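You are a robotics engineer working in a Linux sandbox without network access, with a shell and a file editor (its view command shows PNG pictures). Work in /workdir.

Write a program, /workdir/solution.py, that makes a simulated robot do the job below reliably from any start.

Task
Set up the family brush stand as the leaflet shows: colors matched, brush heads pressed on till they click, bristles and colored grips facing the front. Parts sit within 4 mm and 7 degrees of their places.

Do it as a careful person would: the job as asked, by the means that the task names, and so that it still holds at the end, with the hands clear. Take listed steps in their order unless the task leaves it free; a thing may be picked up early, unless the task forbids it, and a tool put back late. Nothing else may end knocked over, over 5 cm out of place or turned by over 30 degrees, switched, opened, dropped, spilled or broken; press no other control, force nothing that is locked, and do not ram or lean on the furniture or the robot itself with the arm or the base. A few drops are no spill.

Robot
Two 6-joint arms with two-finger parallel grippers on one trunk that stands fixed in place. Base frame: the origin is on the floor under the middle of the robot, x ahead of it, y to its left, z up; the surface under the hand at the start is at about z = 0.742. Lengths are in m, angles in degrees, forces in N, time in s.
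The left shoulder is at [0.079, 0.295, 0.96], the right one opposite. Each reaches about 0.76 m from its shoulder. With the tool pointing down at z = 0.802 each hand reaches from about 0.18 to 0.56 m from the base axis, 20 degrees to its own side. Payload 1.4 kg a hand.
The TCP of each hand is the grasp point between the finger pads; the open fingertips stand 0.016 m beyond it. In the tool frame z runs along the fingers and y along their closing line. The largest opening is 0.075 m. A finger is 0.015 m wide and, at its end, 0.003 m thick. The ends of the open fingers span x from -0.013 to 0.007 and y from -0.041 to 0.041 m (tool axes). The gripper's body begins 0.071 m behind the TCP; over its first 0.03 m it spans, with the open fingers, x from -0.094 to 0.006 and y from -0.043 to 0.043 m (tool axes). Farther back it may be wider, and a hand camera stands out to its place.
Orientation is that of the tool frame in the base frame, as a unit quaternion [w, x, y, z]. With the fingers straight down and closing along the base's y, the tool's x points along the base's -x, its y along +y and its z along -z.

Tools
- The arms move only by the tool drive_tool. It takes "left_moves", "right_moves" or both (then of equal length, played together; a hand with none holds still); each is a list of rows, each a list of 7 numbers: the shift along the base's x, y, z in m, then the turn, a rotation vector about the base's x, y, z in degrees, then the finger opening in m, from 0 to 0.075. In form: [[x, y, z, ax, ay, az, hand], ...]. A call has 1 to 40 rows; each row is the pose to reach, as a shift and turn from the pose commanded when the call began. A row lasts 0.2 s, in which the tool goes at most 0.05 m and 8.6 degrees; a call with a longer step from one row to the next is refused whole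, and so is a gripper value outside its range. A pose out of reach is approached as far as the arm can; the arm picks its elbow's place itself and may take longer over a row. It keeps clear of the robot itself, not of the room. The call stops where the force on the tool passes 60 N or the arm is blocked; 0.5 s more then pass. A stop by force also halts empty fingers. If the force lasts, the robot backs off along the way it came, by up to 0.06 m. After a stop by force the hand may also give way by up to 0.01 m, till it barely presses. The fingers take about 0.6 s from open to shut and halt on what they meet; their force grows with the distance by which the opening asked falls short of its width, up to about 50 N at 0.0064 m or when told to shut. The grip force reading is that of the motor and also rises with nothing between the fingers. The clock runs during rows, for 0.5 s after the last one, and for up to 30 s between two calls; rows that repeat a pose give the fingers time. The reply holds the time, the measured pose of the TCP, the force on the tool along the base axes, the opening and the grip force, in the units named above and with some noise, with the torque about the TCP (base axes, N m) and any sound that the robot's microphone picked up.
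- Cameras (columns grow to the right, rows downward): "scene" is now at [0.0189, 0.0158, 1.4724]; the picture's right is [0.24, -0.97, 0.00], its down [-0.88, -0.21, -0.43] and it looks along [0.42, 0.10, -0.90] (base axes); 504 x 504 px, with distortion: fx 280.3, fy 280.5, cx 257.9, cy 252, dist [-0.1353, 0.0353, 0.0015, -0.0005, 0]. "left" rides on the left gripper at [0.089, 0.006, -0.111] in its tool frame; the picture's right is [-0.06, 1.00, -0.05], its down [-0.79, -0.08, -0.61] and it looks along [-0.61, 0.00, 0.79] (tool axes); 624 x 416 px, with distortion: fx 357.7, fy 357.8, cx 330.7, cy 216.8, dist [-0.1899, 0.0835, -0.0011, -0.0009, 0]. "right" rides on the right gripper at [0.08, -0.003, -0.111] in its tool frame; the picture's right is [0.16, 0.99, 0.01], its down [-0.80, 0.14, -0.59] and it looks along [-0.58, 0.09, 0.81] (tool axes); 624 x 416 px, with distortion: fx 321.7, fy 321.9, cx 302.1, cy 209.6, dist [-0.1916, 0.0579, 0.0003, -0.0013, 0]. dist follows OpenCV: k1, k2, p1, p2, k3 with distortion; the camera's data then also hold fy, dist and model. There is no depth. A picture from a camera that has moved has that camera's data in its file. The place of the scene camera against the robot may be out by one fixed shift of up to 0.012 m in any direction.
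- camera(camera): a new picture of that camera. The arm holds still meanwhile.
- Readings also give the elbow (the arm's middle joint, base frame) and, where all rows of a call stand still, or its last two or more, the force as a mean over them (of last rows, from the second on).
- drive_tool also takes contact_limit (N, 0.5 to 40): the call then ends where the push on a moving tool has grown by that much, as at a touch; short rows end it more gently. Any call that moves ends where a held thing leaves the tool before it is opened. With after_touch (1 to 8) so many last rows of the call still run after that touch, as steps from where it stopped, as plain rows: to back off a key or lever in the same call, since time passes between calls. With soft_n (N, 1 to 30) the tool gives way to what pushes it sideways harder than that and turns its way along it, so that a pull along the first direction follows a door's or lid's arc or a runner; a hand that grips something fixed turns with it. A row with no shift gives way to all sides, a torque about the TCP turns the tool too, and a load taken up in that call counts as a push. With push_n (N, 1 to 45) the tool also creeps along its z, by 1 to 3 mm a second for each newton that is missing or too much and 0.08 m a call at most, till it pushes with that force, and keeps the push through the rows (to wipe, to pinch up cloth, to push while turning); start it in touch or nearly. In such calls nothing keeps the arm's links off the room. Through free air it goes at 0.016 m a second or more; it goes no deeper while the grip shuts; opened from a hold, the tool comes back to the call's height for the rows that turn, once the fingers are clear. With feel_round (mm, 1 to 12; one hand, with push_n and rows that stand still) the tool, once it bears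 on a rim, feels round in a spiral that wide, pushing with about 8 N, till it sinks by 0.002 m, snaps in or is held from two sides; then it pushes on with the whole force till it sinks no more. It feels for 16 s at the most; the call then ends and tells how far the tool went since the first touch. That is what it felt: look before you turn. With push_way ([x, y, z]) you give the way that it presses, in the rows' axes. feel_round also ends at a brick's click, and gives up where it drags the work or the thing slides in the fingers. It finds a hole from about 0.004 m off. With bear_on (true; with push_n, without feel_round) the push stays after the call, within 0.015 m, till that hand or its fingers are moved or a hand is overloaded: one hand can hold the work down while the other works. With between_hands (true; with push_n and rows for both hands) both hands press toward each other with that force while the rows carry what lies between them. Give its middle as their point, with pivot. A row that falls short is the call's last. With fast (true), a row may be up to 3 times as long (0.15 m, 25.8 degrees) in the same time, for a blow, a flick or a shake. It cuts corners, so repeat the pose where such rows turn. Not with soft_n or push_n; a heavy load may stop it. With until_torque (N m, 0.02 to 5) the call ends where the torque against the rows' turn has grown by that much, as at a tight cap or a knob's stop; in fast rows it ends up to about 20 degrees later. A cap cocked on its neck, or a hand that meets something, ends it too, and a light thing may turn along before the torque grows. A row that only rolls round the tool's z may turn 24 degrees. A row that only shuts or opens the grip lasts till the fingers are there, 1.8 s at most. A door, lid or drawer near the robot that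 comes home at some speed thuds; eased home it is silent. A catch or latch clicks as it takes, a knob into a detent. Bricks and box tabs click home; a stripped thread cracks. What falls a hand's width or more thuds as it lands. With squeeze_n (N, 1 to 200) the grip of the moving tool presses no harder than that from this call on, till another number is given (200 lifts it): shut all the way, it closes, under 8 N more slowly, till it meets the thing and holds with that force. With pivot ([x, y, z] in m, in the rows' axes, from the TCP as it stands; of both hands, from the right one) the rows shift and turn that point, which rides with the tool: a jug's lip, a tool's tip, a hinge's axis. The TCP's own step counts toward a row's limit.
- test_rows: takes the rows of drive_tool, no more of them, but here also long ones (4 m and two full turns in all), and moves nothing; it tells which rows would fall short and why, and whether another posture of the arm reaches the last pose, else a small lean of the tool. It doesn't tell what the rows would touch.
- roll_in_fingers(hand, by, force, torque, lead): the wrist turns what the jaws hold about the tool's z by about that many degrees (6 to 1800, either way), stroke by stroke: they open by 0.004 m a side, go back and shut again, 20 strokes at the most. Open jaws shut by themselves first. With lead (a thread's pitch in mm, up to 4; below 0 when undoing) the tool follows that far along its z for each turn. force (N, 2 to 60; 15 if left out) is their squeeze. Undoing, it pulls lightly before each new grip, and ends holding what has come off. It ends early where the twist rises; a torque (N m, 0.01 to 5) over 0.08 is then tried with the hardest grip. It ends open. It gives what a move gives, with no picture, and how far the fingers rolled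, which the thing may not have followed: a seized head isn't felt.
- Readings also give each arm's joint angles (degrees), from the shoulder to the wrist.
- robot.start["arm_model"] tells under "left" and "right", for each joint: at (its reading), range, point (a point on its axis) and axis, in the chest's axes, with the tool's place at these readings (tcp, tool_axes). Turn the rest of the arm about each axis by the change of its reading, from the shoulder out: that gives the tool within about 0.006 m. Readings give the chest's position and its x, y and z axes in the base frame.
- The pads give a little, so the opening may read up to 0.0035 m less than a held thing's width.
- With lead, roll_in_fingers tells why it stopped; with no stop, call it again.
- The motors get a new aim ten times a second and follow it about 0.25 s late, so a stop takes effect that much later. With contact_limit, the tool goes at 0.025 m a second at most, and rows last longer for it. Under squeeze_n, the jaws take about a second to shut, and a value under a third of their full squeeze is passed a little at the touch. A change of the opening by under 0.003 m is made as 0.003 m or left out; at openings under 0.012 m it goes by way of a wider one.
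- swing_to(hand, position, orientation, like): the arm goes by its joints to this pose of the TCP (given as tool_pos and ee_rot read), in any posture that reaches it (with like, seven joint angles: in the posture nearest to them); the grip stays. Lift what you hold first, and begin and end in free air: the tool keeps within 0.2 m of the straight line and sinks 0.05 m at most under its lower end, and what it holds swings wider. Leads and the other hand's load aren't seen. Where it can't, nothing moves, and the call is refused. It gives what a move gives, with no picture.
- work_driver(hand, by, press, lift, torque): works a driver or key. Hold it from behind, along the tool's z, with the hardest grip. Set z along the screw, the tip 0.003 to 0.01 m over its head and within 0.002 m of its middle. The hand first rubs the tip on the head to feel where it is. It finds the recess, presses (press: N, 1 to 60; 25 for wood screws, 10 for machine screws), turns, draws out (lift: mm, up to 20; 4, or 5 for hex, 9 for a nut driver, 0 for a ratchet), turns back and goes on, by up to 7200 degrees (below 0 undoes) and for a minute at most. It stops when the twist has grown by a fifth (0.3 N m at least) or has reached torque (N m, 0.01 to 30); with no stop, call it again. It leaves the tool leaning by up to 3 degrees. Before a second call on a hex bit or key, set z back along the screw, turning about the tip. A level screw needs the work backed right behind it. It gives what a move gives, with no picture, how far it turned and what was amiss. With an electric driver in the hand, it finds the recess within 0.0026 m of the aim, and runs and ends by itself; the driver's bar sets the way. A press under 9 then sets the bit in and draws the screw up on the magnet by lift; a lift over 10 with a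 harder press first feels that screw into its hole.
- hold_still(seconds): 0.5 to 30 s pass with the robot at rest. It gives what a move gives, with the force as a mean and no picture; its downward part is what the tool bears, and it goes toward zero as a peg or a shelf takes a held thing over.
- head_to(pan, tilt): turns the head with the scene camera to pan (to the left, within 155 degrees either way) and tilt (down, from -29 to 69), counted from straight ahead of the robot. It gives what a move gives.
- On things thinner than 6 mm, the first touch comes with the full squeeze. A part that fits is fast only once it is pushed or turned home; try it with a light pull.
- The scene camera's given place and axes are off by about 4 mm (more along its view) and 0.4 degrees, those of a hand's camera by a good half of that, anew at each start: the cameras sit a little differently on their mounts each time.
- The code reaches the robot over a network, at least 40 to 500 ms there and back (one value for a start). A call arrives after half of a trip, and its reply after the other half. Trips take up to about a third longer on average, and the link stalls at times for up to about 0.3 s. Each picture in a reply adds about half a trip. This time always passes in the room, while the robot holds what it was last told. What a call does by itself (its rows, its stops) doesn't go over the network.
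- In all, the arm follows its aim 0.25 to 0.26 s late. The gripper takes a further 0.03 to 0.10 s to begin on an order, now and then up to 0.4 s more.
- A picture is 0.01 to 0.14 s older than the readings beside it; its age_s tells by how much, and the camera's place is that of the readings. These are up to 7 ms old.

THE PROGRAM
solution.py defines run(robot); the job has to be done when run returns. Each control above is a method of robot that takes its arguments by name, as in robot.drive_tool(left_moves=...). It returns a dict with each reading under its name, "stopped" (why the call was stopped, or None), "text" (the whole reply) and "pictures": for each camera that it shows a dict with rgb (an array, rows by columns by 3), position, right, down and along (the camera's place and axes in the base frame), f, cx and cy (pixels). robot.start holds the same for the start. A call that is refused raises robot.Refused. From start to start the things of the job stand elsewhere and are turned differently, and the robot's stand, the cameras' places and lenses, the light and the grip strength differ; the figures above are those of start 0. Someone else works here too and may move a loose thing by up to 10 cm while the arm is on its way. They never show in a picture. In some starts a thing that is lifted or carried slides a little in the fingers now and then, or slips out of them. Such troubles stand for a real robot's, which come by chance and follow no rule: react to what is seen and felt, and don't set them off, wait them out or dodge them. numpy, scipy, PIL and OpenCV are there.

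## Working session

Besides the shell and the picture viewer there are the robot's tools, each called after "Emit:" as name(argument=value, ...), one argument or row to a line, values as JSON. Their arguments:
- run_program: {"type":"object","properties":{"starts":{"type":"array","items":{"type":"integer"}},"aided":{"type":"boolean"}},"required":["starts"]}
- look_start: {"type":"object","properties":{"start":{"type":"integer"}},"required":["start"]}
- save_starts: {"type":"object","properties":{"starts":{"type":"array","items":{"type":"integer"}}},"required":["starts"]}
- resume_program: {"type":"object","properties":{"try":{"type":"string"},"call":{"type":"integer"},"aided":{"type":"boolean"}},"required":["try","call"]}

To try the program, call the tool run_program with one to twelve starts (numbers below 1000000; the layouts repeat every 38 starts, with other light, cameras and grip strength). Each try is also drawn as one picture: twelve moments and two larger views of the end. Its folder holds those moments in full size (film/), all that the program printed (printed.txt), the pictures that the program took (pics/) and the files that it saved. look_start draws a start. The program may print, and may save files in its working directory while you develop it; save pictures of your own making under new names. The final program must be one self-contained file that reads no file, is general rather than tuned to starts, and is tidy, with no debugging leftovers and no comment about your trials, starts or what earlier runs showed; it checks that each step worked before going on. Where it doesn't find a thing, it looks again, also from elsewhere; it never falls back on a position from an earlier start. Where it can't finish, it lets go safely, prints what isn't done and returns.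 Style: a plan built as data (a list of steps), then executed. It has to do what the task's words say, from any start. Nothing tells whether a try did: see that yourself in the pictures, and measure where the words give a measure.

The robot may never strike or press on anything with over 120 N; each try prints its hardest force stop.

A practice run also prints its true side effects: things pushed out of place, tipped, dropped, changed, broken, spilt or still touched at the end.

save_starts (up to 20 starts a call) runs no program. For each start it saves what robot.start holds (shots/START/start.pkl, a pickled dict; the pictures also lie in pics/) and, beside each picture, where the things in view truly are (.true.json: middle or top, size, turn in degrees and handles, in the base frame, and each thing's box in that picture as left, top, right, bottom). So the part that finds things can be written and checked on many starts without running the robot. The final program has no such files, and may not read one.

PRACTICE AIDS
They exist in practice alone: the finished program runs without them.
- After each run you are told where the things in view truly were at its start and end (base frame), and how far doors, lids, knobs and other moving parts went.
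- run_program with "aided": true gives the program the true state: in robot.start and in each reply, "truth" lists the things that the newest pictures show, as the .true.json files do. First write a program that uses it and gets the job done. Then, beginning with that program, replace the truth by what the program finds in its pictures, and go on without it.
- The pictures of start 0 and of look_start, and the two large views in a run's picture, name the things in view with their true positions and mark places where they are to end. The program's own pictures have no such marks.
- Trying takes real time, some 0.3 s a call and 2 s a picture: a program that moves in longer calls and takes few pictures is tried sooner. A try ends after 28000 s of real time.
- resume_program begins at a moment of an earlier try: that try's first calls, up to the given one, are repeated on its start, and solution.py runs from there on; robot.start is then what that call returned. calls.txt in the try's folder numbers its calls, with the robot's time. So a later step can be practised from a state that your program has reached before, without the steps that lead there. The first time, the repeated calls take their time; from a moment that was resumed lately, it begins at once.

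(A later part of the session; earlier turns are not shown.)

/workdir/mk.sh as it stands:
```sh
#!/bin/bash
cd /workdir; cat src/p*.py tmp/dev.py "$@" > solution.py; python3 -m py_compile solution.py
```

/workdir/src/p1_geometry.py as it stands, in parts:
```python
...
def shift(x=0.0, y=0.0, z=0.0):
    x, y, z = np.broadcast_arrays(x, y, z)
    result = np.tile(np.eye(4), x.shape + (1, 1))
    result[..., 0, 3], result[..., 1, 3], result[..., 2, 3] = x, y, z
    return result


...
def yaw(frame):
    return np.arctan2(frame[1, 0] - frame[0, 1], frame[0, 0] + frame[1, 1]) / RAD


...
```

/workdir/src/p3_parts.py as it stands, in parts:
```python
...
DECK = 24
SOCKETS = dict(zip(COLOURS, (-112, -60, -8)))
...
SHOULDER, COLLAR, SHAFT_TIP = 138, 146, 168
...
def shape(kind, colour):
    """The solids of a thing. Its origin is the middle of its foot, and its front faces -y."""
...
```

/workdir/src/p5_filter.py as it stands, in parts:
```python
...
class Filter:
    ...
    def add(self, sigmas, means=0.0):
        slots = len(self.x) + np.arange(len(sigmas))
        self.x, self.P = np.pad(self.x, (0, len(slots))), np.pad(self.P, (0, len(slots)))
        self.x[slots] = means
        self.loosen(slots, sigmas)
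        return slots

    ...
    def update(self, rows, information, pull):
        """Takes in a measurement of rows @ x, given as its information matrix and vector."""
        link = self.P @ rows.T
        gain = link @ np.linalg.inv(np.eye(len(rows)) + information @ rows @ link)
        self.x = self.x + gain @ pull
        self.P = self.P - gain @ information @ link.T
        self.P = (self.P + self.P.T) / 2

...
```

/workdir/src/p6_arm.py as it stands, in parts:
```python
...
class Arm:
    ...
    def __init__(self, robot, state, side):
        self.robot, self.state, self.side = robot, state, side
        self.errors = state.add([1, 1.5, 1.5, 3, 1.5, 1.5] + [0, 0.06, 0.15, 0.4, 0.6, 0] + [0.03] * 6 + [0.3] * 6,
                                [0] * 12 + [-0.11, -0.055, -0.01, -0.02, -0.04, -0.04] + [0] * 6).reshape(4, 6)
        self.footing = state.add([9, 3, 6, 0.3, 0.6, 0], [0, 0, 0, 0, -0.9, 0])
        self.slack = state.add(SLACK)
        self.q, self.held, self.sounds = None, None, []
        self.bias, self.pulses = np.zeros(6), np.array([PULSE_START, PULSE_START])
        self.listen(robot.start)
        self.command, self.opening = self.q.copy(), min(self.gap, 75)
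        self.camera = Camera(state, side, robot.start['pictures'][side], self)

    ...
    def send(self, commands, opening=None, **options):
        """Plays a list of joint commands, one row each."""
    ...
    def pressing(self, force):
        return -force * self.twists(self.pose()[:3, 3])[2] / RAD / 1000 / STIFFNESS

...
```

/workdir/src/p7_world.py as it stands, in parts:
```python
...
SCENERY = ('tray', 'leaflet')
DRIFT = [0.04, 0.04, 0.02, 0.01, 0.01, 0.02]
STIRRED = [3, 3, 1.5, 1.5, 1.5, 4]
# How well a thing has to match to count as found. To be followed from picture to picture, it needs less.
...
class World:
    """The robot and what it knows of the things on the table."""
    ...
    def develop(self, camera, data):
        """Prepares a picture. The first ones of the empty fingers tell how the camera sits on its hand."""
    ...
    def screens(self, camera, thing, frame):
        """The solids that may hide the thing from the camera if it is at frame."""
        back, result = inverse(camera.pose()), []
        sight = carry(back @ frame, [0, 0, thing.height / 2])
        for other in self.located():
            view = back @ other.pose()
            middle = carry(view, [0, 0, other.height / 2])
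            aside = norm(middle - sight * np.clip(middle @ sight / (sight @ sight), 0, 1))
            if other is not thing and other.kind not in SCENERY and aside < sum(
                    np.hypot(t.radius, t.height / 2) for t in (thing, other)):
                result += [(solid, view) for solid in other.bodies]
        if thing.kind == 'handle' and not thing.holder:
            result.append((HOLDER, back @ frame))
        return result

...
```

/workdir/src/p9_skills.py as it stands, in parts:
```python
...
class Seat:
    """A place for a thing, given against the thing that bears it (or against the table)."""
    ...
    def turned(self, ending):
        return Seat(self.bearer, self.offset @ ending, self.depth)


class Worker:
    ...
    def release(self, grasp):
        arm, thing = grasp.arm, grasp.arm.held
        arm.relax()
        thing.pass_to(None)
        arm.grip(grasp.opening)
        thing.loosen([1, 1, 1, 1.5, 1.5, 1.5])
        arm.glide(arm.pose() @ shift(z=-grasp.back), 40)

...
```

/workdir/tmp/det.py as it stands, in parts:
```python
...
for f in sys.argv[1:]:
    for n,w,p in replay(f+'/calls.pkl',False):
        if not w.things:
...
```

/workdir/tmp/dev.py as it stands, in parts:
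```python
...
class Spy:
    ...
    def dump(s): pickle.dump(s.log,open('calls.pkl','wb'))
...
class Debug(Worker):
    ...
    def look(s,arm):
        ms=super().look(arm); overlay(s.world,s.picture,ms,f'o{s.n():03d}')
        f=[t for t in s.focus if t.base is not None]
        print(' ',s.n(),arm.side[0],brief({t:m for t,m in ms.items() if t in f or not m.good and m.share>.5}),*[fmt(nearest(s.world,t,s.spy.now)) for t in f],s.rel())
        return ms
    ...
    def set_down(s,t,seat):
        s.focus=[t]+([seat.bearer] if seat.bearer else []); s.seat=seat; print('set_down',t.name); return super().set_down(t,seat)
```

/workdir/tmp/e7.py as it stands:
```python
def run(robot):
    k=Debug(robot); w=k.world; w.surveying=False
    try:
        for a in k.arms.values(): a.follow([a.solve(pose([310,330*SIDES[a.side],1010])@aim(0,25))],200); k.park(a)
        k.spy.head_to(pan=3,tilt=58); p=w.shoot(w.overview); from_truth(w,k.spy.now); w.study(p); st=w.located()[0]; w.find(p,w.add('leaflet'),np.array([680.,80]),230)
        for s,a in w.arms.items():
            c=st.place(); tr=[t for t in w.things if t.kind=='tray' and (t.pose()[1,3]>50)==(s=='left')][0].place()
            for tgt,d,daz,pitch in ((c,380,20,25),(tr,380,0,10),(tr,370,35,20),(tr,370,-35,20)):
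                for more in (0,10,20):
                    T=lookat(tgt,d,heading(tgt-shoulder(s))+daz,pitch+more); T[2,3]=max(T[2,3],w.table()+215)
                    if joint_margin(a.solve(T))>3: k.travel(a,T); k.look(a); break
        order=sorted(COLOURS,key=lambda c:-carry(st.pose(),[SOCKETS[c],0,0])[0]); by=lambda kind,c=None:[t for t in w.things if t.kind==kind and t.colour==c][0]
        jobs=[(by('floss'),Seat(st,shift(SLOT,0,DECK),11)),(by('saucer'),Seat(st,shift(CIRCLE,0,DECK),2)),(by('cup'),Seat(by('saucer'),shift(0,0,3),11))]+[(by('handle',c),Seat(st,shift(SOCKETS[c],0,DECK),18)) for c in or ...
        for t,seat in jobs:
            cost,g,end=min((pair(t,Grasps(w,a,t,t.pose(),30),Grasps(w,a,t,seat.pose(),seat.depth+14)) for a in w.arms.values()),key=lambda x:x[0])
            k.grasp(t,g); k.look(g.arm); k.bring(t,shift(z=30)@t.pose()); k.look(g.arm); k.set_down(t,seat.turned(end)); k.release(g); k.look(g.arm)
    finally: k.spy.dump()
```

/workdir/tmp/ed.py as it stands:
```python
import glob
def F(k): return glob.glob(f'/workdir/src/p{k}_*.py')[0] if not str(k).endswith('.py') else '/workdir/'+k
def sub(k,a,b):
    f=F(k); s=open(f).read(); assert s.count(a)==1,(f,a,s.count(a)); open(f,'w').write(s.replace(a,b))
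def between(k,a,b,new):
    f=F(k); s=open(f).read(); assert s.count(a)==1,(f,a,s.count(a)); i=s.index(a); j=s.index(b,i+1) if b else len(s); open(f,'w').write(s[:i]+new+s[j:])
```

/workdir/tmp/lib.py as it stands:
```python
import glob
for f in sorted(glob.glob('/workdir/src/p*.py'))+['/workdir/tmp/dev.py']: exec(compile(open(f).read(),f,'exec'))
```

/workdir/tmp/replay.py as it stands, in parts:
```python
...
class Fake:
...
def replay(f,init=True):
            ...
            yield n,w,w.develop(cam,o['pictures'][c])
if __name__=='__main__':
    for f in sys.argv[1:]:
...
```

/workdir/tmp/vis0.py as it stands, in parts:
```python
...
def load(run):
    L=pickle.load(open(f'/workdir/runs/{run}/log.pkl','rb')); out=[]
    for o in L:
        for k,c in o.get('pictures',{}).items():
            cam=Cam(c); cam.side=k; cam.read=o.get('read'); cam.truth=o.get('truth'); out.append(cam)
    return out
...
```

```bash
cd /workdir; cut -c1-260 runs/014_start7/out.txt | sed 's/stand([^)]*) //' | tail -n +9
```

```text
grasp floss left pitch 15 z 39 q [-23.2 47.1 86.7 32.1 85.3 -17.1]
  26 l floss(112,0.97,1.45,11) [1.6 2.1 7.4 0.3] 
  28 l floss(126,0.91,1.48,2) [0.9 2.1 7.7 0.2] 
  30 l floss(131,0.88,1.48,1) [0.8 2.0 7.8 0.2] 
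  gap 43.7 in hand [0.2 -0.0 -0.3 0.1 -0.1 -0.0]
  33 l floss(84,0.94,1.35,2) [-0.0 2.0 7.6 0.3] 
  35 l floss(88,0.97,1.69,6) [0.1 2.0 7.5 0.5] 
set_down floss
  37 l floss(90,0.93,1.65,0) [-0.6 0.1 2.8 0.3] [0.1 -0.3 2.7 0.1] est[2.1 1.2 18.1 -0.1 0.4 0.2] true[2.8 0.8 18.0 0.0] tilt 2,0
  39 l floss(90,0.92,1.62,0) [0.4 -0.3 2.9 0.1] [0.1 -0.3 2.8 0.1] est[2.1 0.9 13.1 -0.2 -0.2 0.0] true[1.8 0.8 13.0 0.0] tilt 3,0
  48 l floss(90,0.93,1.67,0) [-0.2 -0.6 2.8 0.5] [0.1 -0.4 2.8 0.1] est[-0.4 0.6 13.0 -0.4 0.4 0.4] true[-0.2 0.8 13.0 0.0] tilt 2,0
  55 l floss(90,0.92,1.67,0) [-0.7 -0.1 2.8 0.1] [0.1 -0.4 2.8 0.1] est[0.1 0.2 13.1 -0.5 0.3 -1.0] true[0.8 -0.2 13.0 -1.0] tilt 3,0
  57 l floss(54,0.93,1.54,0) [0.3 -0.6 3.3 0.3] [0.1 -0.4 2.8 0.1] est[-0.0 0.7 4.4 -0.0 0.2 0.3] true[-0.2 0.8 4.0 0.0] tilt 2,0
  59 l floss(48,0.92,1.52,0) [0.2 -0.6 3.1 0.3] [0.1 -0.4 2.8 0.1] est[-0.1 0.7 0.3 -0.1 0.2 0.2] true[-0.2 0.8 0.0 0.0] tilt 2,0
  63 l floss(80,0.93,1.65,1) [-0.7 0.3 3.4 -0.1] [0.1 -0.4 2.7 0.1] est[0.0 0.5 0.6 -0.0 0.7 -0.2] true[0.8 -0.2 0.0 0.0] tilt 0,0
grasp saucer left pitch 30 z 19 q [63.9 62.0 64.1 23.5 89.9 2.5]
  65 l saucer(263,0.76,1.22,17) [0.2 -1.0 2.7 0.0] 
  67 l saucer(296,0.71,1.07,5) [0.3 -1.1 2.8 0.0] 
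  69 l pinkring!(60,0.67,1.01,1) greenring!(53,0.62,0.92,0) saucer(319,0.61,0.99,3) [0.3 -1.1 2.9 0.0] 
  gap 55.4 in hand [-0.8 -0.3 -0.5 -0.5 0.8 -0.1]
  73 l pinkring!(61,0.67,0.96,2) greenring!(53,0.68,0.88,0) saucer(242,0.63,1.07,0) [0.7 -0.3 3.2 0.0] 
  75 l saucer(241,0.66,1.02,1) [-0.1 0.6 3.2 0.0] 
set_down saucer
  77 l pinkring!(34,0.56,0.71,1) greenring!(34,0.62,0.87,1) saucer(241,0.67,0.91,0) [-0.9 0.4 3.5 0.0] [0.3 -0.4 2.0 0.0] est[-1.7 -0.1 18.5 0.1 0.4 0.3] true[-0.6 -0.9 17.0 -0.5] tilt 0,0
  79 l pinkring!(34,0.47,0.57,0) greenring!(34,0.56,0.86,1) saucer(242,0.70,0.95,1) [-1.6 0.2 3.7 0.0] [0.4 -0.3 1.9 0.1] est[-1.6 -0.2 5.8 0.0 -0.1 -0.0] true[0.4 -0.9 4.0 -0.5] tilt 1,0
  83 l pinkring!(34,0.44,0.69,1) greenring!(34,0.56,0.91,2) saucer(243,0.66,0.94,1) [-2.3 0.6 2.9 0.0] [0.5 -0.3 1.8 0.1] est[-0.3 0.1 6.1 -0.0 -0.4 1.2] true[2.4 -0.9 5.0 0.5] tilt 1,0
  85 l pinkring!(34,0.41,0.57,0) greenring!(34,0.62,0.81,1) saucer(243,0.62,0.88,1) [-1.2 0.9 2.7 0.0] [-0.4 0.8 1.8 0.1] est[0.6 -0.6 3.9 -0.6 -0.3 -0.0] true[1.4 -0.9 3.0 -0.5] tilt 1,0
  87 l pinkring!(34,0.44,0.56,2) greenring!(34,0.59,0.96,1) saucer(242,0.63,0.91,1) [-1.9 1.4 3.8 0.0] [-1.2 1.8 1.7 0.2] est[0.8 -1.0 4.0 -0.5 -0.3 -0.0] true[1.4 -0.9 2.0 -0.5] tilt 1,0
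  91 l pinkring!(34,0.53,0.56,3) saucer(271,0.67,1.06,8) [-2.1 0.7 3.6 0.0] [-1.1 1.8 1.7 0.2] est[-0.6 -0.6 1.8 -0.1 0.2 -0.0] true[0.4 0.1 0.0 -0.5] tilt 0,0
grasp cup left pitch 15 z 71 q [-4.5 2.4 145.7 17.1 90.5 2.9]
  93 l cup(179,0.87,1.12,2) [-0.1 0.9 1.8 0.0] 
  95 l cup(207,0.84,1.09,3) [-0.2 0.9 1.9 0.0] 
  97 l cup(224,0.75,1.07,2) [-0.3 0.9 2.0 0.0] 
  gap 53.0 in hand [0.5 0.5 0.8 -0.2 0.2 0.1]
  102 l cup(161,0.83,0.88,1) [-1.1 1.0 2.4 0.0] 
  104 l cup(161,0.86,1.02,0) [-0.8 0.9 1.9 0.0] 
set_down cup
  106 l cup(160,0.78,1.23,1) saucer(161,0.44,0.79,2) [0.5 -1.9 1.5 0.0] [-2.0 0.7 3.4 0.0] est[3.5 -0.6 27.1 -0.2 -0.4 0.5] true[1.0 2.0 29.0 1.5] tilt 0,0
  108 l cup(160,0.78,1.20,1) pinkring!(34,0.68,1.05,0) saucer(174,0.53,0.92,11) [0.7 -2.0 1.0 0.0] [-8.1 2.8 6.2 0.0] est[8.8 -1.9 11.7 2.1 0.5 1.0] true[0.0 3.0 17.0 1.5] tilt 0,0
  117 l cup(160,0.79,1.21,0) saucer(163,0.55,0.91,7) [-0.6 -1.9 2.2 0.0] [-8.6 2.9 6.7 0.0] est[0.0 -0.9 13.5 2.0 2.3 3.8] true[-8.0 4.0 18.0 3.5] tilt 2,0
  126 l cup(160,0.78,1.22,0) pinkring!(34,0.68,1.12,1) saucer(169,0.66,1.00,22) [-0.5 -2.0 2.2 0.0] [-10.8 6.6 12.9 0.0] est[2.4 -3.6 7.3 0.1 1.5 1.3] true[-8.0 5.0 18.0 0.5] tilt 2,0
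  132 l cup(147,0.79,1.14,0) pinkring!(34,0.68,1.00,0) saucer!(169,0.40,0.92,2) [-0.3 -1.6 1.2 0.0] [-10.8 6.6 12.9 0.0] est[0.6 -0.2 2.3 0.0 0.2 -0.0] true[-10.0 8.0 14.0 -0.5] tilt 0,0
  134 l cup(138,0.79,1.18,1) pinkring!(34,0.59,0.95,1) saucer(169,0.57,0.91,1) [0.4 -1.0 1.7 0.0] [-12.1 8.3 12.7 0.0] est[1.4 -1.3 1.0 -0.7 -0.5 -1.5] true[-11.0 8.0 12.0 -0.5] tilt 0,1
  138 l cup!(181,0.29,0.24,3) saucer(139,0.47,1.05,1) [66.9 127.8 44.2 0.0] [-10.9 7.4 12.6 0.0] est[0.8 0.5 0.6 -1.1 0.7 -1.0] true[-77.0 -120.0 -31.0 -62.5] tilt 87,0
grasp pink handle left pitch 30 z 103 q [-7.9 29.2 100.1 49.1 119.3 85.8]
  140 l pinkhandle(161,0.89,1.51,5) [0.1 2.2 2.4 1.5] 
  142 l pinkhandle(182,0.90,1.41,1) [-0.0 1.5 2.2 1.7] 
  144 l pinkhandle(186,0.92,1.42,1) [-0.2 1.8 2.1 1.6] 
  gap 26.9 in hand [-1.0 0.8 0.3 -0.5 -0.6 0.0]
  148 l pinkhandle(172,0.84,1.37,0) [0.6 0.6 2.0 1.8] 
  150 l pinkhandle(169,0.85,1.47,2) [-1.7 1.4 2.4 1.6] 
set_down pink handle
  152 l pinkhandle(226,0.85,1.34,3) [2.0 -1.4 1.4 1.1] [1.4 -1.9 0.0 0.3] est[1.2 4.5 32.2 0.0 -0.7 6.8] true[0.6 4.7 31.0 6.0] tilt 0,0
  154 l pinkhandle(227,0.83,1.33,0) [0.3 -1.1 1.6 1.7] [1.3 -1.7 0.0 0.3] est[-2.3 2.7 20.4 0.5 0.3 0.3] true[-1.4 2.7 19.0 -1.0] tilt 1,0
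  161 l pinkhandle(226,0.83,1.33,0) [0.5 -2.0 1.6 0.8] [1.2 -1.6 0.0 0.4] est[-2.1 0.7 17.4 0.1 0.4 0.5] true[-1.4 1.7 16.0 0.0] tilt 1,0
  168 l pinkhandle(227,0.85,1.43,0) [1.7 -1.7 0.9 0.9] [1.2 -1.5 0.1 0.3] est[0.2 -0.1 19.7 -0.0 0.0 0.5] true[-0.4 0.7 19.0 0.0] tilt 0,0
  170 l pinkhandle(200,0.81,1.32,0) [1.7 -1.6 0.8 1.3] [1.1 -1.5 0.1 0.3] est[0.1 -0.0 10.6 0.0 0.1 -0.1] true[-0.4 0.7 10.0 -1.0] tilt 0,0
  172 l pinkhandle(190,0.81,1.32,0) [1.5 -1.5 1.2 1.3] [1.1 -1.5 0.1 0.4] est[-0.0 0.1 1.0 -0.0 -0.0 -0.0] true[-0.4 0.7 0.0 -1.0] tilt 0,0
  176 l pinkhandle(198,0.74,1.30,1) [1.7 -3.0 1.0 1.1] [1.2 -1.4 0.1 0.4] est[0.2 -0.5 0.7 -0.5 -0.1 -0.3] true[-0.4 1.7 0.0 -1.0] tilt 0,0
grasp blue handle left pitch 35 z 103 q [-15.5 25.4 108.3 44.2 54.7 -86.8]
  178 l cup!(69,0.25,-0.04,16) bluehandle(190,0.93,1.11,1) [0.9 1.4 1.8 -0.6] 
  180 l cup!(72,0.19,-0.12,3) bluehandle(235,0.89,1.13,1) [1.0 1.3 1.8 -0.5] 
  182 l cup!(70,0.20,0.01,4) bluehandle(250,0.84,0.87,1) [1.0 1.3 1.8 -0.4] 
  gap 26.9 in hand [-0.1 -0.0 0.5 0.2 -1.2 -0.2]
  186 l cup!(88,0.16,-0.07,0) bluehandle(230,0.77,0.92,2) [0.7 1.6 2.0 0.7] 
  188 l cup!(92,0.18,-0.05,7) bluehandle(231,0.78,0.97,0) [-0.8 1.5 1.9 0.5] 
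set_down blue handle
  190 l bluehandle(228,0.78,0.81,4) [-0.6 -1.5 1.4 0.4] [0.8 -1.1 0.4 0.4] est[-6.1 -1.4 30.9 -0.2 0.9 -1.0] true[-4.7 -0.7 30.0 -1.0] tilt 1,0
  192 l bluehandle(228,0.85,0.85,6) [0.8 -1.6 0.7 -0.4] [0.7 -1.1 0.4 0.4] est[-2.6 -2.5 21.3 -0.4 0.2 -0.8] true[-2.7 -1.7 21.0 0.0] tilt 0,0
  198 l bluehandle(228,0.83,0.92,5) [0.9 -0.9 1.3 -0.8] [0.7 -1.1 0.4 0.4] est[-0.5 0.2 21.8 0.1 -0.4 -0.2] true[-0.7 0.3 21.0 1.0] tilt 1,0
  200 l bluehandle(200,0.85,0.83,1) [1.0 -1.1 1.5 -0.7] [0.7 -1.1 0.4 0.4] est[-0.4 -0.0 10.0 0.1 0.1 -0.1] true[-0.7 0.3 9.0 1.0] tilt 0,0
  202 l bluehandle(190,0.88,0.83,1) [0.7 -0.8 1.5 -0.7] [0.7 -1.1 0.4 0.4] est[-0.8 0.3 1.0 0.2 -0.1 -0.1] true[-0.7 0.3 0.0 1.0] tilt 0,0
  206 l bluehandle(203,0.91,0.81,0) [0.4 -0.9 1.4 -0.9] [0.7 -1.1 0.4 0.4] est[-1.0 0.1 0.9 -0.2 -0.1 -0.3] true[-0.7 0.3 0.0 1.0] tilt 0,0
grasp green handle left pitch 35 z 103 q [0.3 8.4 135.0 3.1 78.1 -16.5]
  208 l cup!(131,0.17,-0.05,4) greenhandle(209,0.80,1.32,2) [1.3 1.0 1.7 2.1] 
  210 l greenhandle(239,0.80,1.28,2) saucer!(103,0.39,0.97,1) [1.4 1.0 1.7 2.0] 
  212 l greenhandle(257,0.78,1.26,1) [1.4 1.0 1.7 1.9] 
  gap 27.099999999999998 in hand [-0.0 0.0 -0.2 0.0 -0.4 0.9]
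  215 l greenhandle(238,0.70,1.17,2) [0.7 1.5 1.3 1.7] 
  217 l greenhandle(236,0.80,1.34,4) saucer!(96,0.41,0.99,3) [0.4 1.2 1.8 1.7] 
set_down green handle
  219 l greenhandle(237,0.71,1.27,2) [0.8 -1.4 0.7 1.3] [0.7 -1.0 0.7 0.5] est[-3.8 1.5 29.0 0.2 0.7 -0.2] true[-4.0 1.8 29.0 -1.0] tilt 0,0
  221 l greenhandle(236,0.70,1.27,3) [2.2 -1.2 1.4 1.3] [0.6 -1.0 0.7 0.5] est[-1.4 0.6 20.7 -0.1 0.3 -0.2] true[-3.0 0.8 20.0 -1.0] tilt 0,0
  223 l greenhandle(237,0.68,1.30,1) [2.1 -0.8 0.8 1.1] [0.6 -0.9 0.7 0.5] est[-0.4 -0.0 21.0 -0.1 0.1 -0.4] true[-2.0 -0.2 21.0 -1.0] tilt 1,0
  225 l greenhandle(209,0.66,1.22,0) [2.5 -1.7 0.6 1.3] [0.6 -1.0 0.8 0.5] est[-0.1 0.1 9.9 -0.0 -0.0 -0.1] true[-2.0 0.8 10.0 -1.0] tilt 1,0
  227 l greenhandle(198,0.72,1.25,1) [1.5 -0.6 1.1 1.3] [0.6 -1.0 0.8 0.4] est[-0.0 0.2 0.3 0.2 0.1 -0.1] true[-1.0 -0.2 0.0 -1.0] tilt 1,0
  231 l greenhandle(207,0.82,1.25,2) [2.3 -1.3 1.4 2.0] [0.6 -0.9 0.8 0.4] est[0.7 0.4 0.6 -0.2 -0.7 0.5] true[-1.0 0.8 0.0 -1.0] tilt 0,0
grasp pink ring left pitch 40 z 16 q [71.5 79.3 34.3 26.2 81.5 -8.4]
  233 l pinkring(78,0.88,1.37,1) [0.3 0.4 1.7 0.0] 
  235 l pinkring(90,0.73,1.17,6) [0.3 0.5 1.7 0.0] 
  237 l pinkring!(100,0.58,1.01,2) [0.3 0.5 1.7 0.0] 
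```

View /workdir/runs/014_start7/film.png

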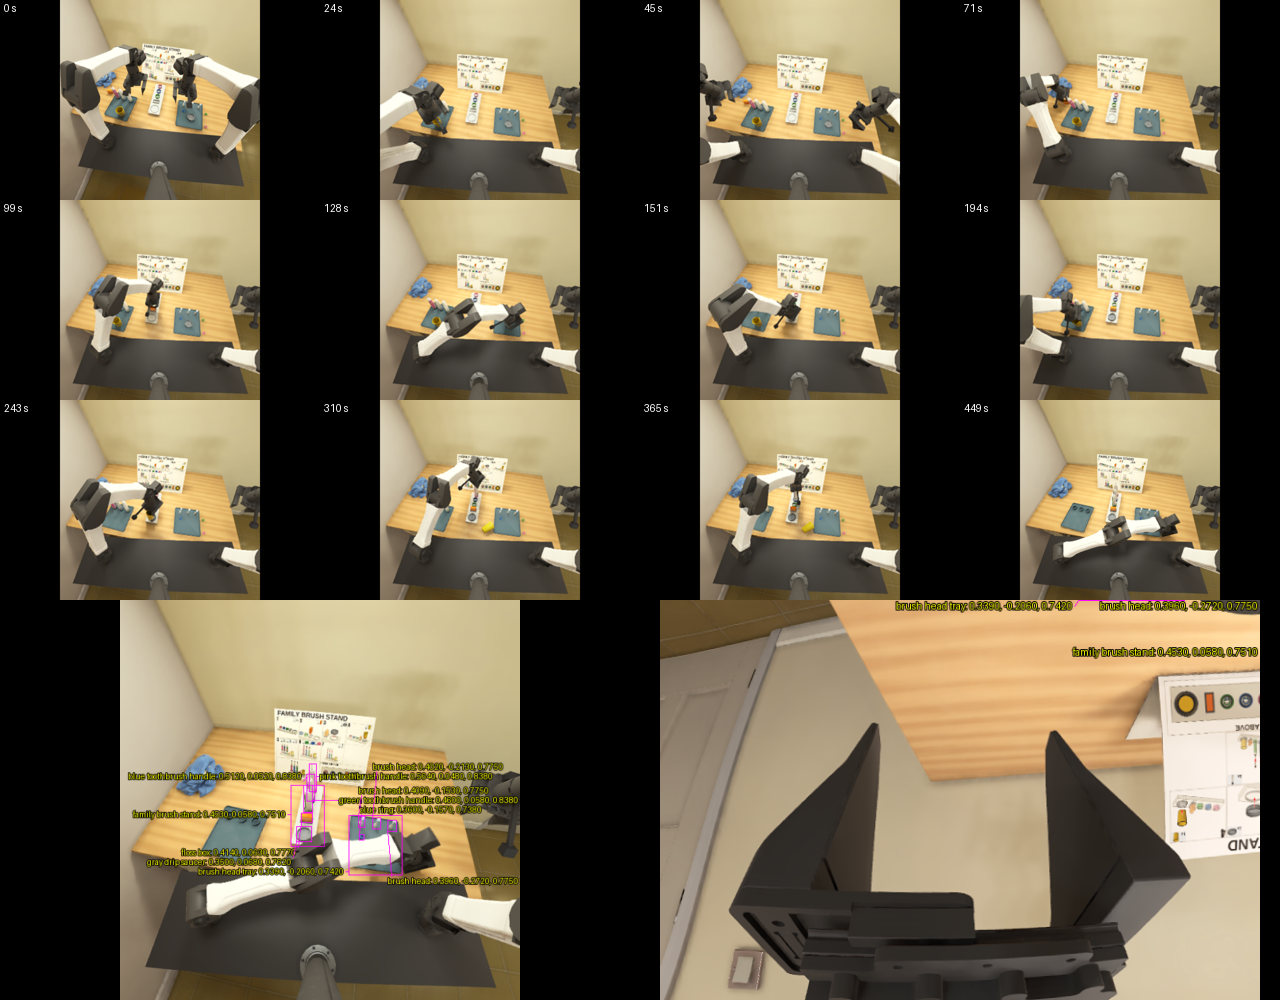

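```bash
cd /workdir; cat > tmp/ov.py <<'E'
import cv2,numpy as np,sys,glob,pickle
# ov.py run x0,y0,x1,y1 scale cols n n rN (r = raw picture)
d=glob.glob('/workdir/runs/'+sys.argv[1]+'*')[-1]; x0,y0,x1,y1=map(int,sys.argv[2].split(',')); s=float(sys.argv[3]); cols=int(sys.argv[4]); ims=[]; L=None
for n in sys.argv[5:]:
    if n[0]=='r':
        im=pickle.load(open(f'{d}/s{int(n[1:]):03d}.pkl','rb'))[1]['rgb'] if glob.glob(d+'/s*.pkl') else None
        if im is None: L=L or pickle.load(open(d+'/calls.pkl','rb')); im=list(L[int(n[1:])][2]['pictures'].values())[0]['rgb']
        im=cv2.resize(im[::-1,::-1,::-1] if im.shape[0]!=im.shape[1] else im[...,::-1],None,fx=2,fy=2,interpolation=cv2.INTER_CUBIC)
    else: im=cv2.imread(f'{d}/o{int(n):03d}.jpg' if n[0]!='x' else f'{d}/x{int(n[1:]):03d}.jpg')
    c=np.zeros((y1-y0,x1-x0,3),np.uint8); p=im[y0:y1,x0:x1]; c[:p.shape[0],:p.shape[1]]=p
    im=cv2.resize(c,None,fx=s,fy=s,interpolation=cv2.INTER_AREA if s<1 else cv2.INTER_CUBIC); cv2.putText(im,n,(4,18),0,.6,(0,255,255),2); ims.append(im)
while len(ims)%cols: ims.append(ims[0]*0)
cv2.imwrite('/workdir/tmp/a.png',np.vstack([np.hstack(ims[r:r+cols]) for r in range(0,len(ims),cols)]))
E
python3 tmp/ov.py 014 400,250,900,650 1 3 69 r75 91 r106 108 237
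```

```text
(no output)
```

View /workdir/tmp/a.png

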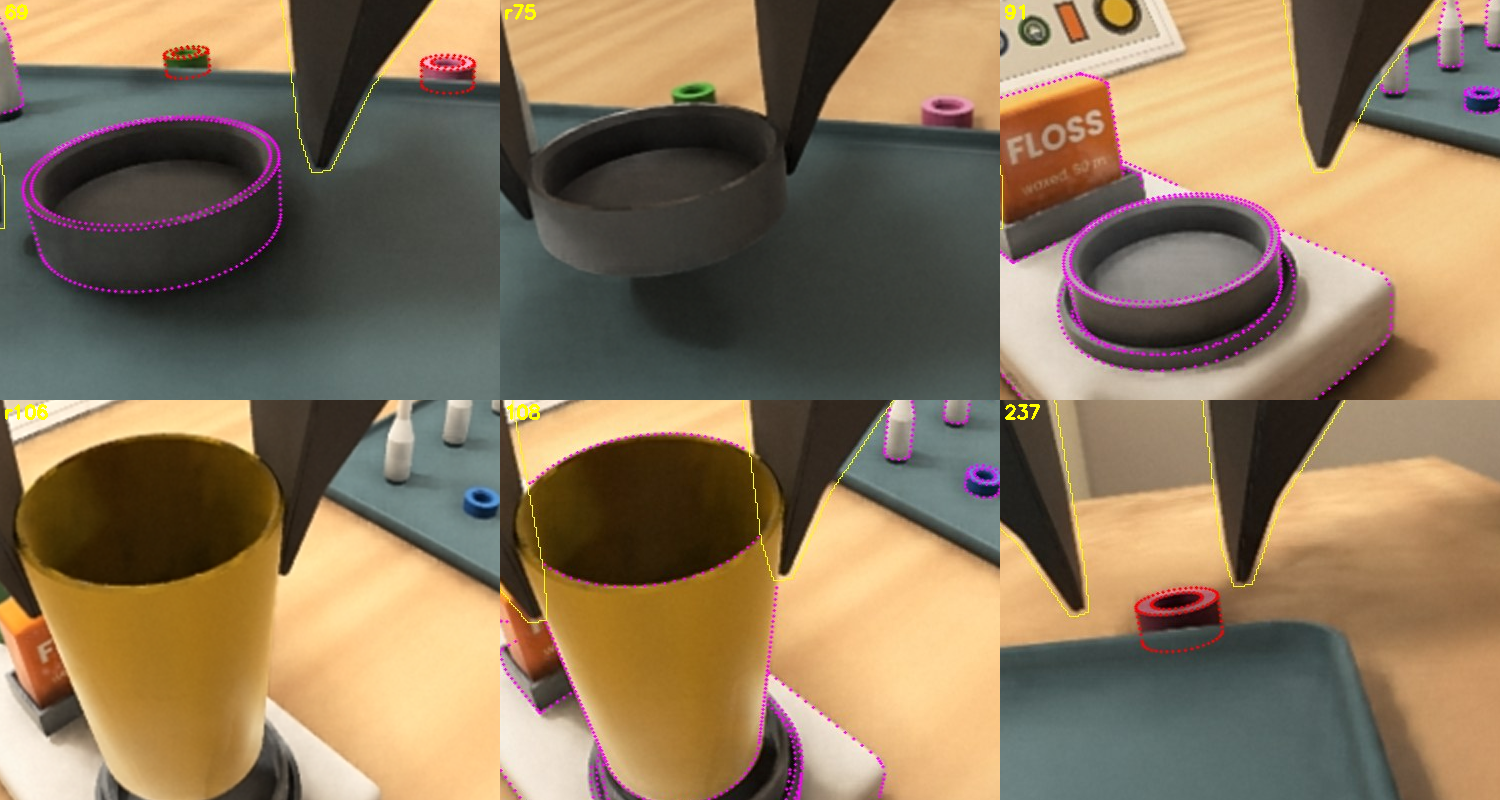

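```bash
cd /workdir; python3 - <<'E'
import sys; sys.path.insert(0,'tmp')
from ed import *
sub(7,"STIRRED = [3, 3, 1.5, 1.5, 1.5, 4]","STIRRED = [3, 3, 0.2, 0.4, 0.4, 4]")
sub(7,"other.kind not in SCENERY and aside","other.kind != 'leaflet' and aside")
sub('tmp/dev.py',"        ms=super().look(arm); overlay","        snap=snapshot(s.world); ms=super().look(arm); o=s.spy.log[-1][2]; pickle.dump((snap,o['pictures'].pop(arm.side),arm.side,s.spy.now),open(f's{s.n():03d}.pkl','wb')); overlay")
open('tmp/dev.py','a').write('''
def plain(o): return {k:(v.copy() if isinstance(v,np.ndarray) else v) for k,v in vars(o).items() if isinstance(v,(np.ndarray,int,float,str,bool,np.number,np.bool_)) or v is None}
def snapshot(w): return dict(state=plain(w.state),w=plain(w),ov=plain(w.overview),arms={s:(plain(a),plain(a.camera)) for s,a in w.arms.items()},things=[(plain(t),t.holder and t.holder.side) for t in w.things])
''')
open('tmp/replay.py','w').write(open('tmp/replay.py').read()) if 0 else None
sub('tmp/replay.py',"if __name__==",'''START=pickle.load(open('/workdir/shots/0/start.pkl','rb'))
def restore(f):
    d,data,side,truth=pickle.load(open(f,'rb')); w=World(Fake([(0,0,START)])); w.truth=truth
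    for p,h in d['things']:
        t=w.add(p['kind'],p['colour']); vars(t).update({k:v for k,v in p.items() if k not in('radius','height')})
    vars(w.state).update(d['state']); vars(w).update(d['w']); vars(w.overview).update(d['ov'])
    for s,(a,c) in d['arms'].items(): vars(w.arms[s]).update(a); vars(w.arms[s].camera).update(c)
    for t,(p,h) in zip(w.things,d['things']):
        if h: t.holder=w.arms[h]; t.holder.held=t
    return w,w.develop(w.arms[side].camera if side in w.arms else w.overview,data)
if __name__==''')
s=open('tmp/e7.py').read()
a=s.index("        jobs="); b=s.index("        for t,seat in jobs")
s=s[:a]+"        c=order[-1]; jobs=[(by('handle',c),Seat(st,shift(SOCKETS[c],0,DECK),18)),(by('ring',c),Seat(by('handle',c),shift(0,0,SHOULDER),30)),(by('head'),Seat(by('handle',c),shift(0,0,COLLAR),22))]\n"+s[b:]
s=s.replace("k.set_down(t,seat.turned(end)); k.release(g); k.look(g.arm)","""k.set_down(t,seat.turned(end))
            if t.kind=='head':
                a=g.arm; print('leftover',yaw(end))
                for F in (5,10,15,20,25,30):
                    a.send([a.q+a.bias+a.pressing(F)]*4); print('F',F,a.reply[a.side+'_force'],a.gap); k.look(a)
                    if a.sounds: print(a.reply['text']); break
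            k.release(g); k.look(g.arm)""")
open('tmp/e8.py','w').write(s)
E
./mk.sh tmp/e8.py
```

```text
(no output)
```

Emit:
run_program(
  starts=[7,9],
  aided=true,
)

```text
start 7: the program crashed; ended at 57 s after 25 calls; force stops 0; side effects: none; picture: runs/015_start7/film.png
truly, at the start (base frame, m): family brush stand middle [0.451, 0.06, 0.751], turned 174.0 degrees; pink toothbrush handle middle [0.432, 0.393, 0.818], turned -47.0 degrees; pink ring middle [0.249, -0.324, 0.734], turned -98.0 degrees; blue toothbrush handle middle [0.42, 0.334, 0.818], turned 86.0 degrees; blue ring middle [0.36, -0.157, 0.738], turned -4.0 degrees; green toothbrush handle middle [0.409, 0.275, 0.818], turned 165.0 degrees; green ring middle [0.353, -0.337, 0.734], turned -16.0 degrees; floss box middle [0.475, 0.475, 0.753], turned -174.0 degrees; gray drip saucer middle [0.312, -0.212, 0.742], turned 96.0 degrees; yellow rinsing cup middle [0.288, 0.317, 0.775], turned -37.0 degrees; brush head middle [0.409, -0.153, 0.775], turned -96.0 degrees; brush head middle [0.402, -0.212, 0.775], turned -96.0 degrees; brush head middle [0.396, -0.272, 0.775], turned -96.0 degrees; brush head tray middle [0.339, -0.206, 0.742], turned -96.0 degrees; handle tray middle [0.356, 0.346, 0.738], turned -101.0 degrees; toothbrush leaflet middle [0.732, 0.014, 0.863], turned -96.0 degrees
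truly, at the end (base frame, m): family brush stand middle [0.451, 0.06, 0.751], turned 174.0 degrees; pink toothbrush handle middle [0.432, 0.393, 0.818], turned -47.0 degrees; pink ring middle [0.249, -0.324, 0.734], turned -98.0 degrees; blue toothbrush handle middle [0.42, 0.334, 0.818], turned 86.0 degrees; blue ring middle [0.36, -0.157, 0.738], turned -4.0 degrees; green toothbrush handle middle [0.409, 0.275, 0.818], turned 165.0 degrees; green ring middle [0.353, -0.337, 0.734], turned -16.0 degrees; floss box middle [0.475, 0.475, 0.753], turned -174.0 degrees; gray drip saucer middle [0.312, -0.212, 0.742], turned 96.0 degrees; yellow rinsing cup middle [0.288, 0.317, 0.775], turned -37.0 degrees; brush head middle [0.409, -0.153, 0.775], turned -96.0 degrees; brush head middle [0.402, -0.212, 0.775], turned -96.0 degrees; brush head middle [0.396, -0.272, 0.775], turned -96.0 degrees; handle tray middle [0.356, 0.346, 0.738], turned -101.0 degrees; toothbrush leaflet middle [0.732, 0.014, 0.863], turned -96.0 degrees; blue pajama top middle [0.629, 0.59, 0.76], its own corners (two of the hem, then the upper outer ends) [[0.655, 0.597, 0.742], [0.633, 0.608, 0.732], [0.577, 0.683, 0.732], [0.647, 0.488, 0.746]], the middle of its top edge [0.576, 0.577, 0.732], 22% lying open
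Traceback (most recent call last):
  File "solution.py", line 1555, in run
    k.grasp(t,g); k.look(g.arm); k.bring(t,shift(z=30)@t.pose()); k.look(g.arm); k.set_down(t,seat.turned(end))
    ~~~~~~~^^^^^
  File "solution.py", line 1533, in grasp
    s.focus=[t]; print('grasp',t.name,g.arm.side,'pitch',round(np.arccos(-g.tool[2,2])/RAD),'z',round(g.tool[2,3]),'q',fmt(g.arm.solve(t.pose()@g.tool))); super().grasp(t,g)
                                                                                                                                                           ~~~~~~~~~~~~~^^^^^
  File "solution.py", line 1412, in grasp
    self.confirm(arm, thing, place)
    ~~~~~~~~~~~~^^^^^^^^^^^^^^^^^^^
  File "solution.py", line 1406, in confirm
    raise Moved(f'the {thing.name} is not where it was')
<run_path>.Moved: the green handle is not where it was

start 9: the program ran to its end; ended at 264 s after 151 calls; force stops 0; side effects: none; picture: runs/015_start9/film.png
truly, at the start (base frame, m): family brush stand middle [0.478, 0.051, 0.77], turned -9.0 degrees; pink toothbrush handle middle [0.505, 0.259, 0.837], turned 162.0 degrees; pink ring middle [0.457, -0.344, 0.753], turned 143.0 degrees; blue toothbrush handle middle [0.505, 0.319, 0.837], turned 41.0 degrees; blue ring middle [0.431, -0.169, 0.757], turned 94.0 degrees; green toothbrush handle middle [0.505, 0.379, 0.837], turned -46.0 degrees; green ring middle [0.364, -0.26, 0.757], turned -159.0 degrees; floss box middle [0.418, 0.39, 0.776], turned -110.0 degrees; gray drip saucer middle [0.339, -0.213, 0.761], turned -173.0 degrees; yellow rinsing cup middle [0.415, 0.27, 0.793], turned 70.0 degrees; brush head middle [0.483, -0.155, 0.794], turned -96.0 degrees; brush head middle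 [0.477, -0.215, 0.794], turned -96.0 degrees; brush head middle [0.471, -0.276, 0.794], turned -45.0 degrees; handle tray middle [0.44, 0.319, 0.757], turned -90.0 degrees; brush head tray middle [0.414, -0.208, 0.761], turned -96.0 degrees
truly, at the end (base frame, m): family brush stand middle [0.478, 0.051, 0.77], turned -9.0 degrees; pink toothbrush handle middle [0.367, 0.068, 0.857], turned -9.0 degrees; pink ring middle [0.367, 0.068, 0.915], turned -162.0 degrees; blue toothbrush handle middle [0.505, 0.319, 0.837], turned 41.0 degrees; blue ring middle [0.431, -0.169, 0.757], turned 94.0 degrees; green toothbrush handle middle [0.505, 0.379, 0.837], turned -46.0 degrees; green ring middle [0.364, -0.26, 0.757], turned -159.0 degrees; floss box middle [0.418, 0.39, 0.776], turned -110.0 degrees; gray drip saucer middle [0.339, -0.213, 0.761], turned -173.0 degrees; yellow rinsing cup middle [0.415, 0.27, 0.793], turned 70.0 degrees; brush head middle [0.409, 0.213, 0.764], turned 166.0 degrees; brush head middle [0.477, -0.214, 0.794], turned -96.0 degrees; brush head middle [0.471, -0.275, 0.794], turned -45.0 degrees; handle tray middle [0.44, 0.319, 0.757], turned -90.0 degrees; brush head tray middle [0.413, -0.208, 0.761], turned -96.0 degrees; toothbrush leaflet middle [0.784, 0.054, 0.882], turned -91.0 degrees
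```

```bash
cd /workdir; for d in runs/015*; do echo $d; cut -c1-230 $d/out.txt | sed 's/stand([^)]*) //' | sed -n '/^grasp.*ring/,$p'; done
```

```text
runs/015_start7
runs/015_start9
grasp pink ring right pitch 30 z 16 q [-5.5 31.4 121.7 -0.9 91.9 1.3]
  69 r pinkring(91,0.93,1.54,1) [0.1 -1.0 0.3 0.0] 
  71 r pinkring(103,0.95,1.54,0) [0.0 -1.0 0.3 0.0] 
  73 r pinkring(111,0.70,1.23,1) [0.0 -1.0 0.2 0.0] 
  gap 17.8 in hand [0.8 0.5 1.7 -0.1 -0.0 -0.1]
  80 r pinkring(76,0.76,1.08,0) [0.1 -1.5 0.2 0.0] 
  82 r pinkring(76,0.82,1.28,0) [0.3 -1.7 -0.2 0.0] 
set_down pink ring
  84 r pinkhandle(193,0.64,1.14,8) pinkring(75,0.91,1.30,0) [-0.3 -0.4 0.9 0.0] [-0.2 -0.0 0.2 -1.4] est[-1.7 -0.0 40.7 -0.2 -0.2 2.5] true[-1.0 1.0 40.0 1.0] tilt 1,0
  86 r pinkhandle(192,0.62,1.11,3) pinkring(75,0.84,1.26,1) [-0.5 -0.3 0.7 0.0] [-0.0 0.5 0.1 -1.2] est[0.1 1.0 34.6 0.2 -0.0 0.2] true[1.0 2.0 34.0 -1.0] tilt 1,0
  94 r pinkhandle(192,0.70,1.19,1) pinkring(76,0.87,1.25,0) [-0.8 -0.5 0.6 0.0] [0.1 0.7 0.1 -1.3] est[-0.3 0.8 34.5 0.1 0.1 0.4] true[1.0 2.0 34.0 -1.0] tilt 1,0
  97 r pinkhandle(194,0.69,1.17,0) pinkring(75,0.81,1.29,0) [-0.7 -0.4 1.1 0.0] [0.2 0.8 0.0 -1.5] est[-0.1 0.8 32.1 -0.2 0.2 0.8] true[1.0 2.0 31.0 -1.0] tilt 1,0
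  99 r pinkhandle(210,0.65,1.13,1) pinkring(75,0.80,1.30,0) [-0.2 -0.3 0.0 0.0] [0.3 0.9 0.0 -1.4] est[0.3 0.9 23.0 -0.0 0.3 -0.3] true[1.0 2.0 23.0 -2.0] tilt 1,0
  101 r pinkhandle(232,0.75,1.21,7) pinkring(68,0.81,1.38,0) [-0.5 -0.1 0.1 0.0] [-0.6 0.0 -0.1 -2.3] est[-0.2 -0.0 0.2 0.1 -0.1 0.1] true[0.0 0.0 0.0 -3.0] tilt 1,1
  105 r pinkhandle(203,0.69,1.19,1) pinkring(85,0.89,1.53,2) [0.0 0.4 0.0 0.0] [0.4 1.0 -0.1 -2.4] est[-0.6 -0.6 0.1 1.5 -0.4 0.2] true[0.0 0.0 0.0 -3.0] tilt 0,0
grasp head right pitch 30 z 21 q [22.2 39.6 101.5 16.3 107.5 31.8]
  107 r head(126,0.80,1.13,3) [0.2 -0.6 -0.0 0.6] 
  109 r head(151,0.75,1.01,6) [0.0 -0.6 -0.1 0.5] 
  111 r head(196,0.77,0.69,2) [-0.0 -0.6 -0.1 0.6] 
  gap 13.2 in hand [0.2 1.2 0.8 0.2 -0.1 -0.0]
  114 r head(77,0.82,0.67,2) [0.2 -1.3 -0.2 -1.1] 
  116 r head(63,0.89,0.90,0) [0.2 -0.9 0.2 -0.8] 
set_down head
  118 r pinkhandle(131,0.63,1.27,7) head(71,0.83,0.75,0) [-0.3 -0.7 -0.2 -0.6] [3.5 5.1 0.1 -2.4] est[1.2 -7.1 34.8 -0.2 1.0 -0.2] true[3.3 -0.5 35.0 -2.0] tilt 1,0
  120 r pinkhandle(128,0.54,1.28,0) head(72,0.81,0.74,0) [-0.0 -0.2 -0.3 -0.2] [3.5 5.2 0.0 -2.3] est[2.4 -1.8 26.7 0.2 -0.0 0.1] true[4.3 4.5 27.0 -2.0] tilt 1,0
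  129 r pinkhandle(126,0.64,1.27,1) head(71,0.85,0.80,1) [-0.3 0.6 0.3 0.8] [3.6 5.4 -0.0 -2.2] est[-0.9 0.9 25.3 1.0 1.2 0.0] true[1.3 6.5 25.0 -3.0] tilt 1,0
  131 r pinkhandle(127,0.58,1.27,1) head(72,0.79,0.73,0) [-0.3 -0.3 0.2 0.9] [3.7 5.3 -0.1 -3.0] est[-0.0 -0.0 25.3 0.8 1.0 0.9] true[2.3 6.5 25.0 -3.0] tilt 1,0
  133 r pinkhandle(131,0.58,1.32,3) head(72,0.83,0.69,0) [0.1 -0.0 0.5 0.8] [3.6 6.7 -0.1 -6.3] est[1.3 -0.3 22.5 1.2 -1.3 3.1] true[4.3 7.5 22.0 -4.0] tilt 1,1
  135 r pinkhandle!(101,0.19,0.22,1) pinkring!(114,0.12,0.05,0) head(72,0.81,0.62,0) [1.7 2.6 0.4 1.7] [-1.4 -0.2 0.9 -6.3] est[13.0 15.3 22.5 4.6 -3.7 -0.1] true[9.4 13.4 23.0 -8.0] tilt 5,9
leftover 0.0
F 5 [-0.4, 1.5, 5.5] 13.2
  137 r pinkhandle(121,0.50,0.98,27) pinkring!(114,0.12,0.07,0) head(72,0.83,0.59,1) [1.9 2.4 0.6 1.8] [6.5 12.4 0.9 -6.2] est[3.8 1.8 22.7 5.0 -4.2 0.0] true[9.4 13.4 23.0 -8.0] tilt 5,9
F 10 [0.0, 0.1, 7.0] 13.2
  139 r pinkhandle(128,0.53,1.22,2) pinkring!(116,0.14,0.08,0) head(72,0.85,0.61,2) [1.9 2.2 0.1 1.8] [5.8 12.1 0.9 -9.3] est[3.2 2.0 22.2 4.7 -4.8 3.1] true[9.4 13.4 23.0 -8.0] tilt 5,9
F 15 [1.1, 1.2, 12.7] 13.2
  141 r pinkhandle!(121,0.40,0.95,7) pinkring!(116,0.16,0.17,15) head(72,0.82,0.55,2) [2.2 1.1 -0.0 1.9] [4.8 11.2 1.0 -9.3] est[4.5 2.7 21.0 4.8 -5.1 3.2] true[9.4 14.4 22.0 -8.0] tilt 6,10
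F 20 [1.0, 2.3, 17.7] 13.2
  143 r pinkhandle(121,0.45,0.87,6) pinkring!(123,0.10,0.05,0) head(69,0.83,0.55,1) [1.2 1.7 -0.9 1.9] [3.0 9.2 1.0 -9.6] est[6.0 5.6 19.2 5.1 -5.6 3.5] true[10.4 14.4 21.0 -8.0] tilt 7,11
F 25 [0.9, 0.8, 23.0] 13.2
  145 r cup!(92,0.40,0.51,18) pinkhandle!(139,0.35,0.53,3) floss!(41,0.29,0.47,5) pinkring!(125,0.18,0.09,6) head(66,0.83,0.53,1) [1.0 0.4 -7.0 2.0] [3.0 8.2 2.0 -9.6] est[6.7 6.2 13.0 4.6 -5.4 3.6] true[11.4 15.4 22.0 -8.0] tilt 
F 30 [0.6, 1.8, 27.3] 13.2
  147 r cup!(96,0.39,0.54,33) pinkhandle!(138,0.37,0.49,6) floss!(37,0.14,0.38,2) pinkring!(128,0.18,0.11,5) head!(66,0.79,0.53,3) [0.5 0.0 -9.2 2.0] [2.1 8.2 2.0 -8.6] est[7.2 7.9 10.8 4.6 -5.6 3.7] true[11.4 17.4 22.0 -7.0] tilt
   ## 149 heard: thud, thud
  151 r pinkhandle!(96,0.16,0.03,2) head!(110,0.34,0.63,25) [-13.4 -108.1 198.7 178.8] [13.1 21.3 0.1 -9.6] est[12.5 12.8 23.6 6.8 -6.9 3.4] true[41.6 143.5 -175.0 175.0] tilt 106,0
```

```bash
cd /workdir; tail -3 runs/015_start7/out.txt | cut -c1-200; python3 tmp/ov.py 015_start9 400,100,850,830 0.8 4 111 r118 118 135; cp tmp/a.png tmp/b.png;  python3 tmp/ov.py 015_start7 200,0,1000,830 0.6 2 25 r25
```

```text
  23 r  
grasp green handle right pitch 50 z 87 q [60.2 68.5 44.7 15.0 93.0 2.3]
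  25 r greenhandle!(182,0.89,1.32,37) [-0.2 1.2 1.4 1.3] 
```

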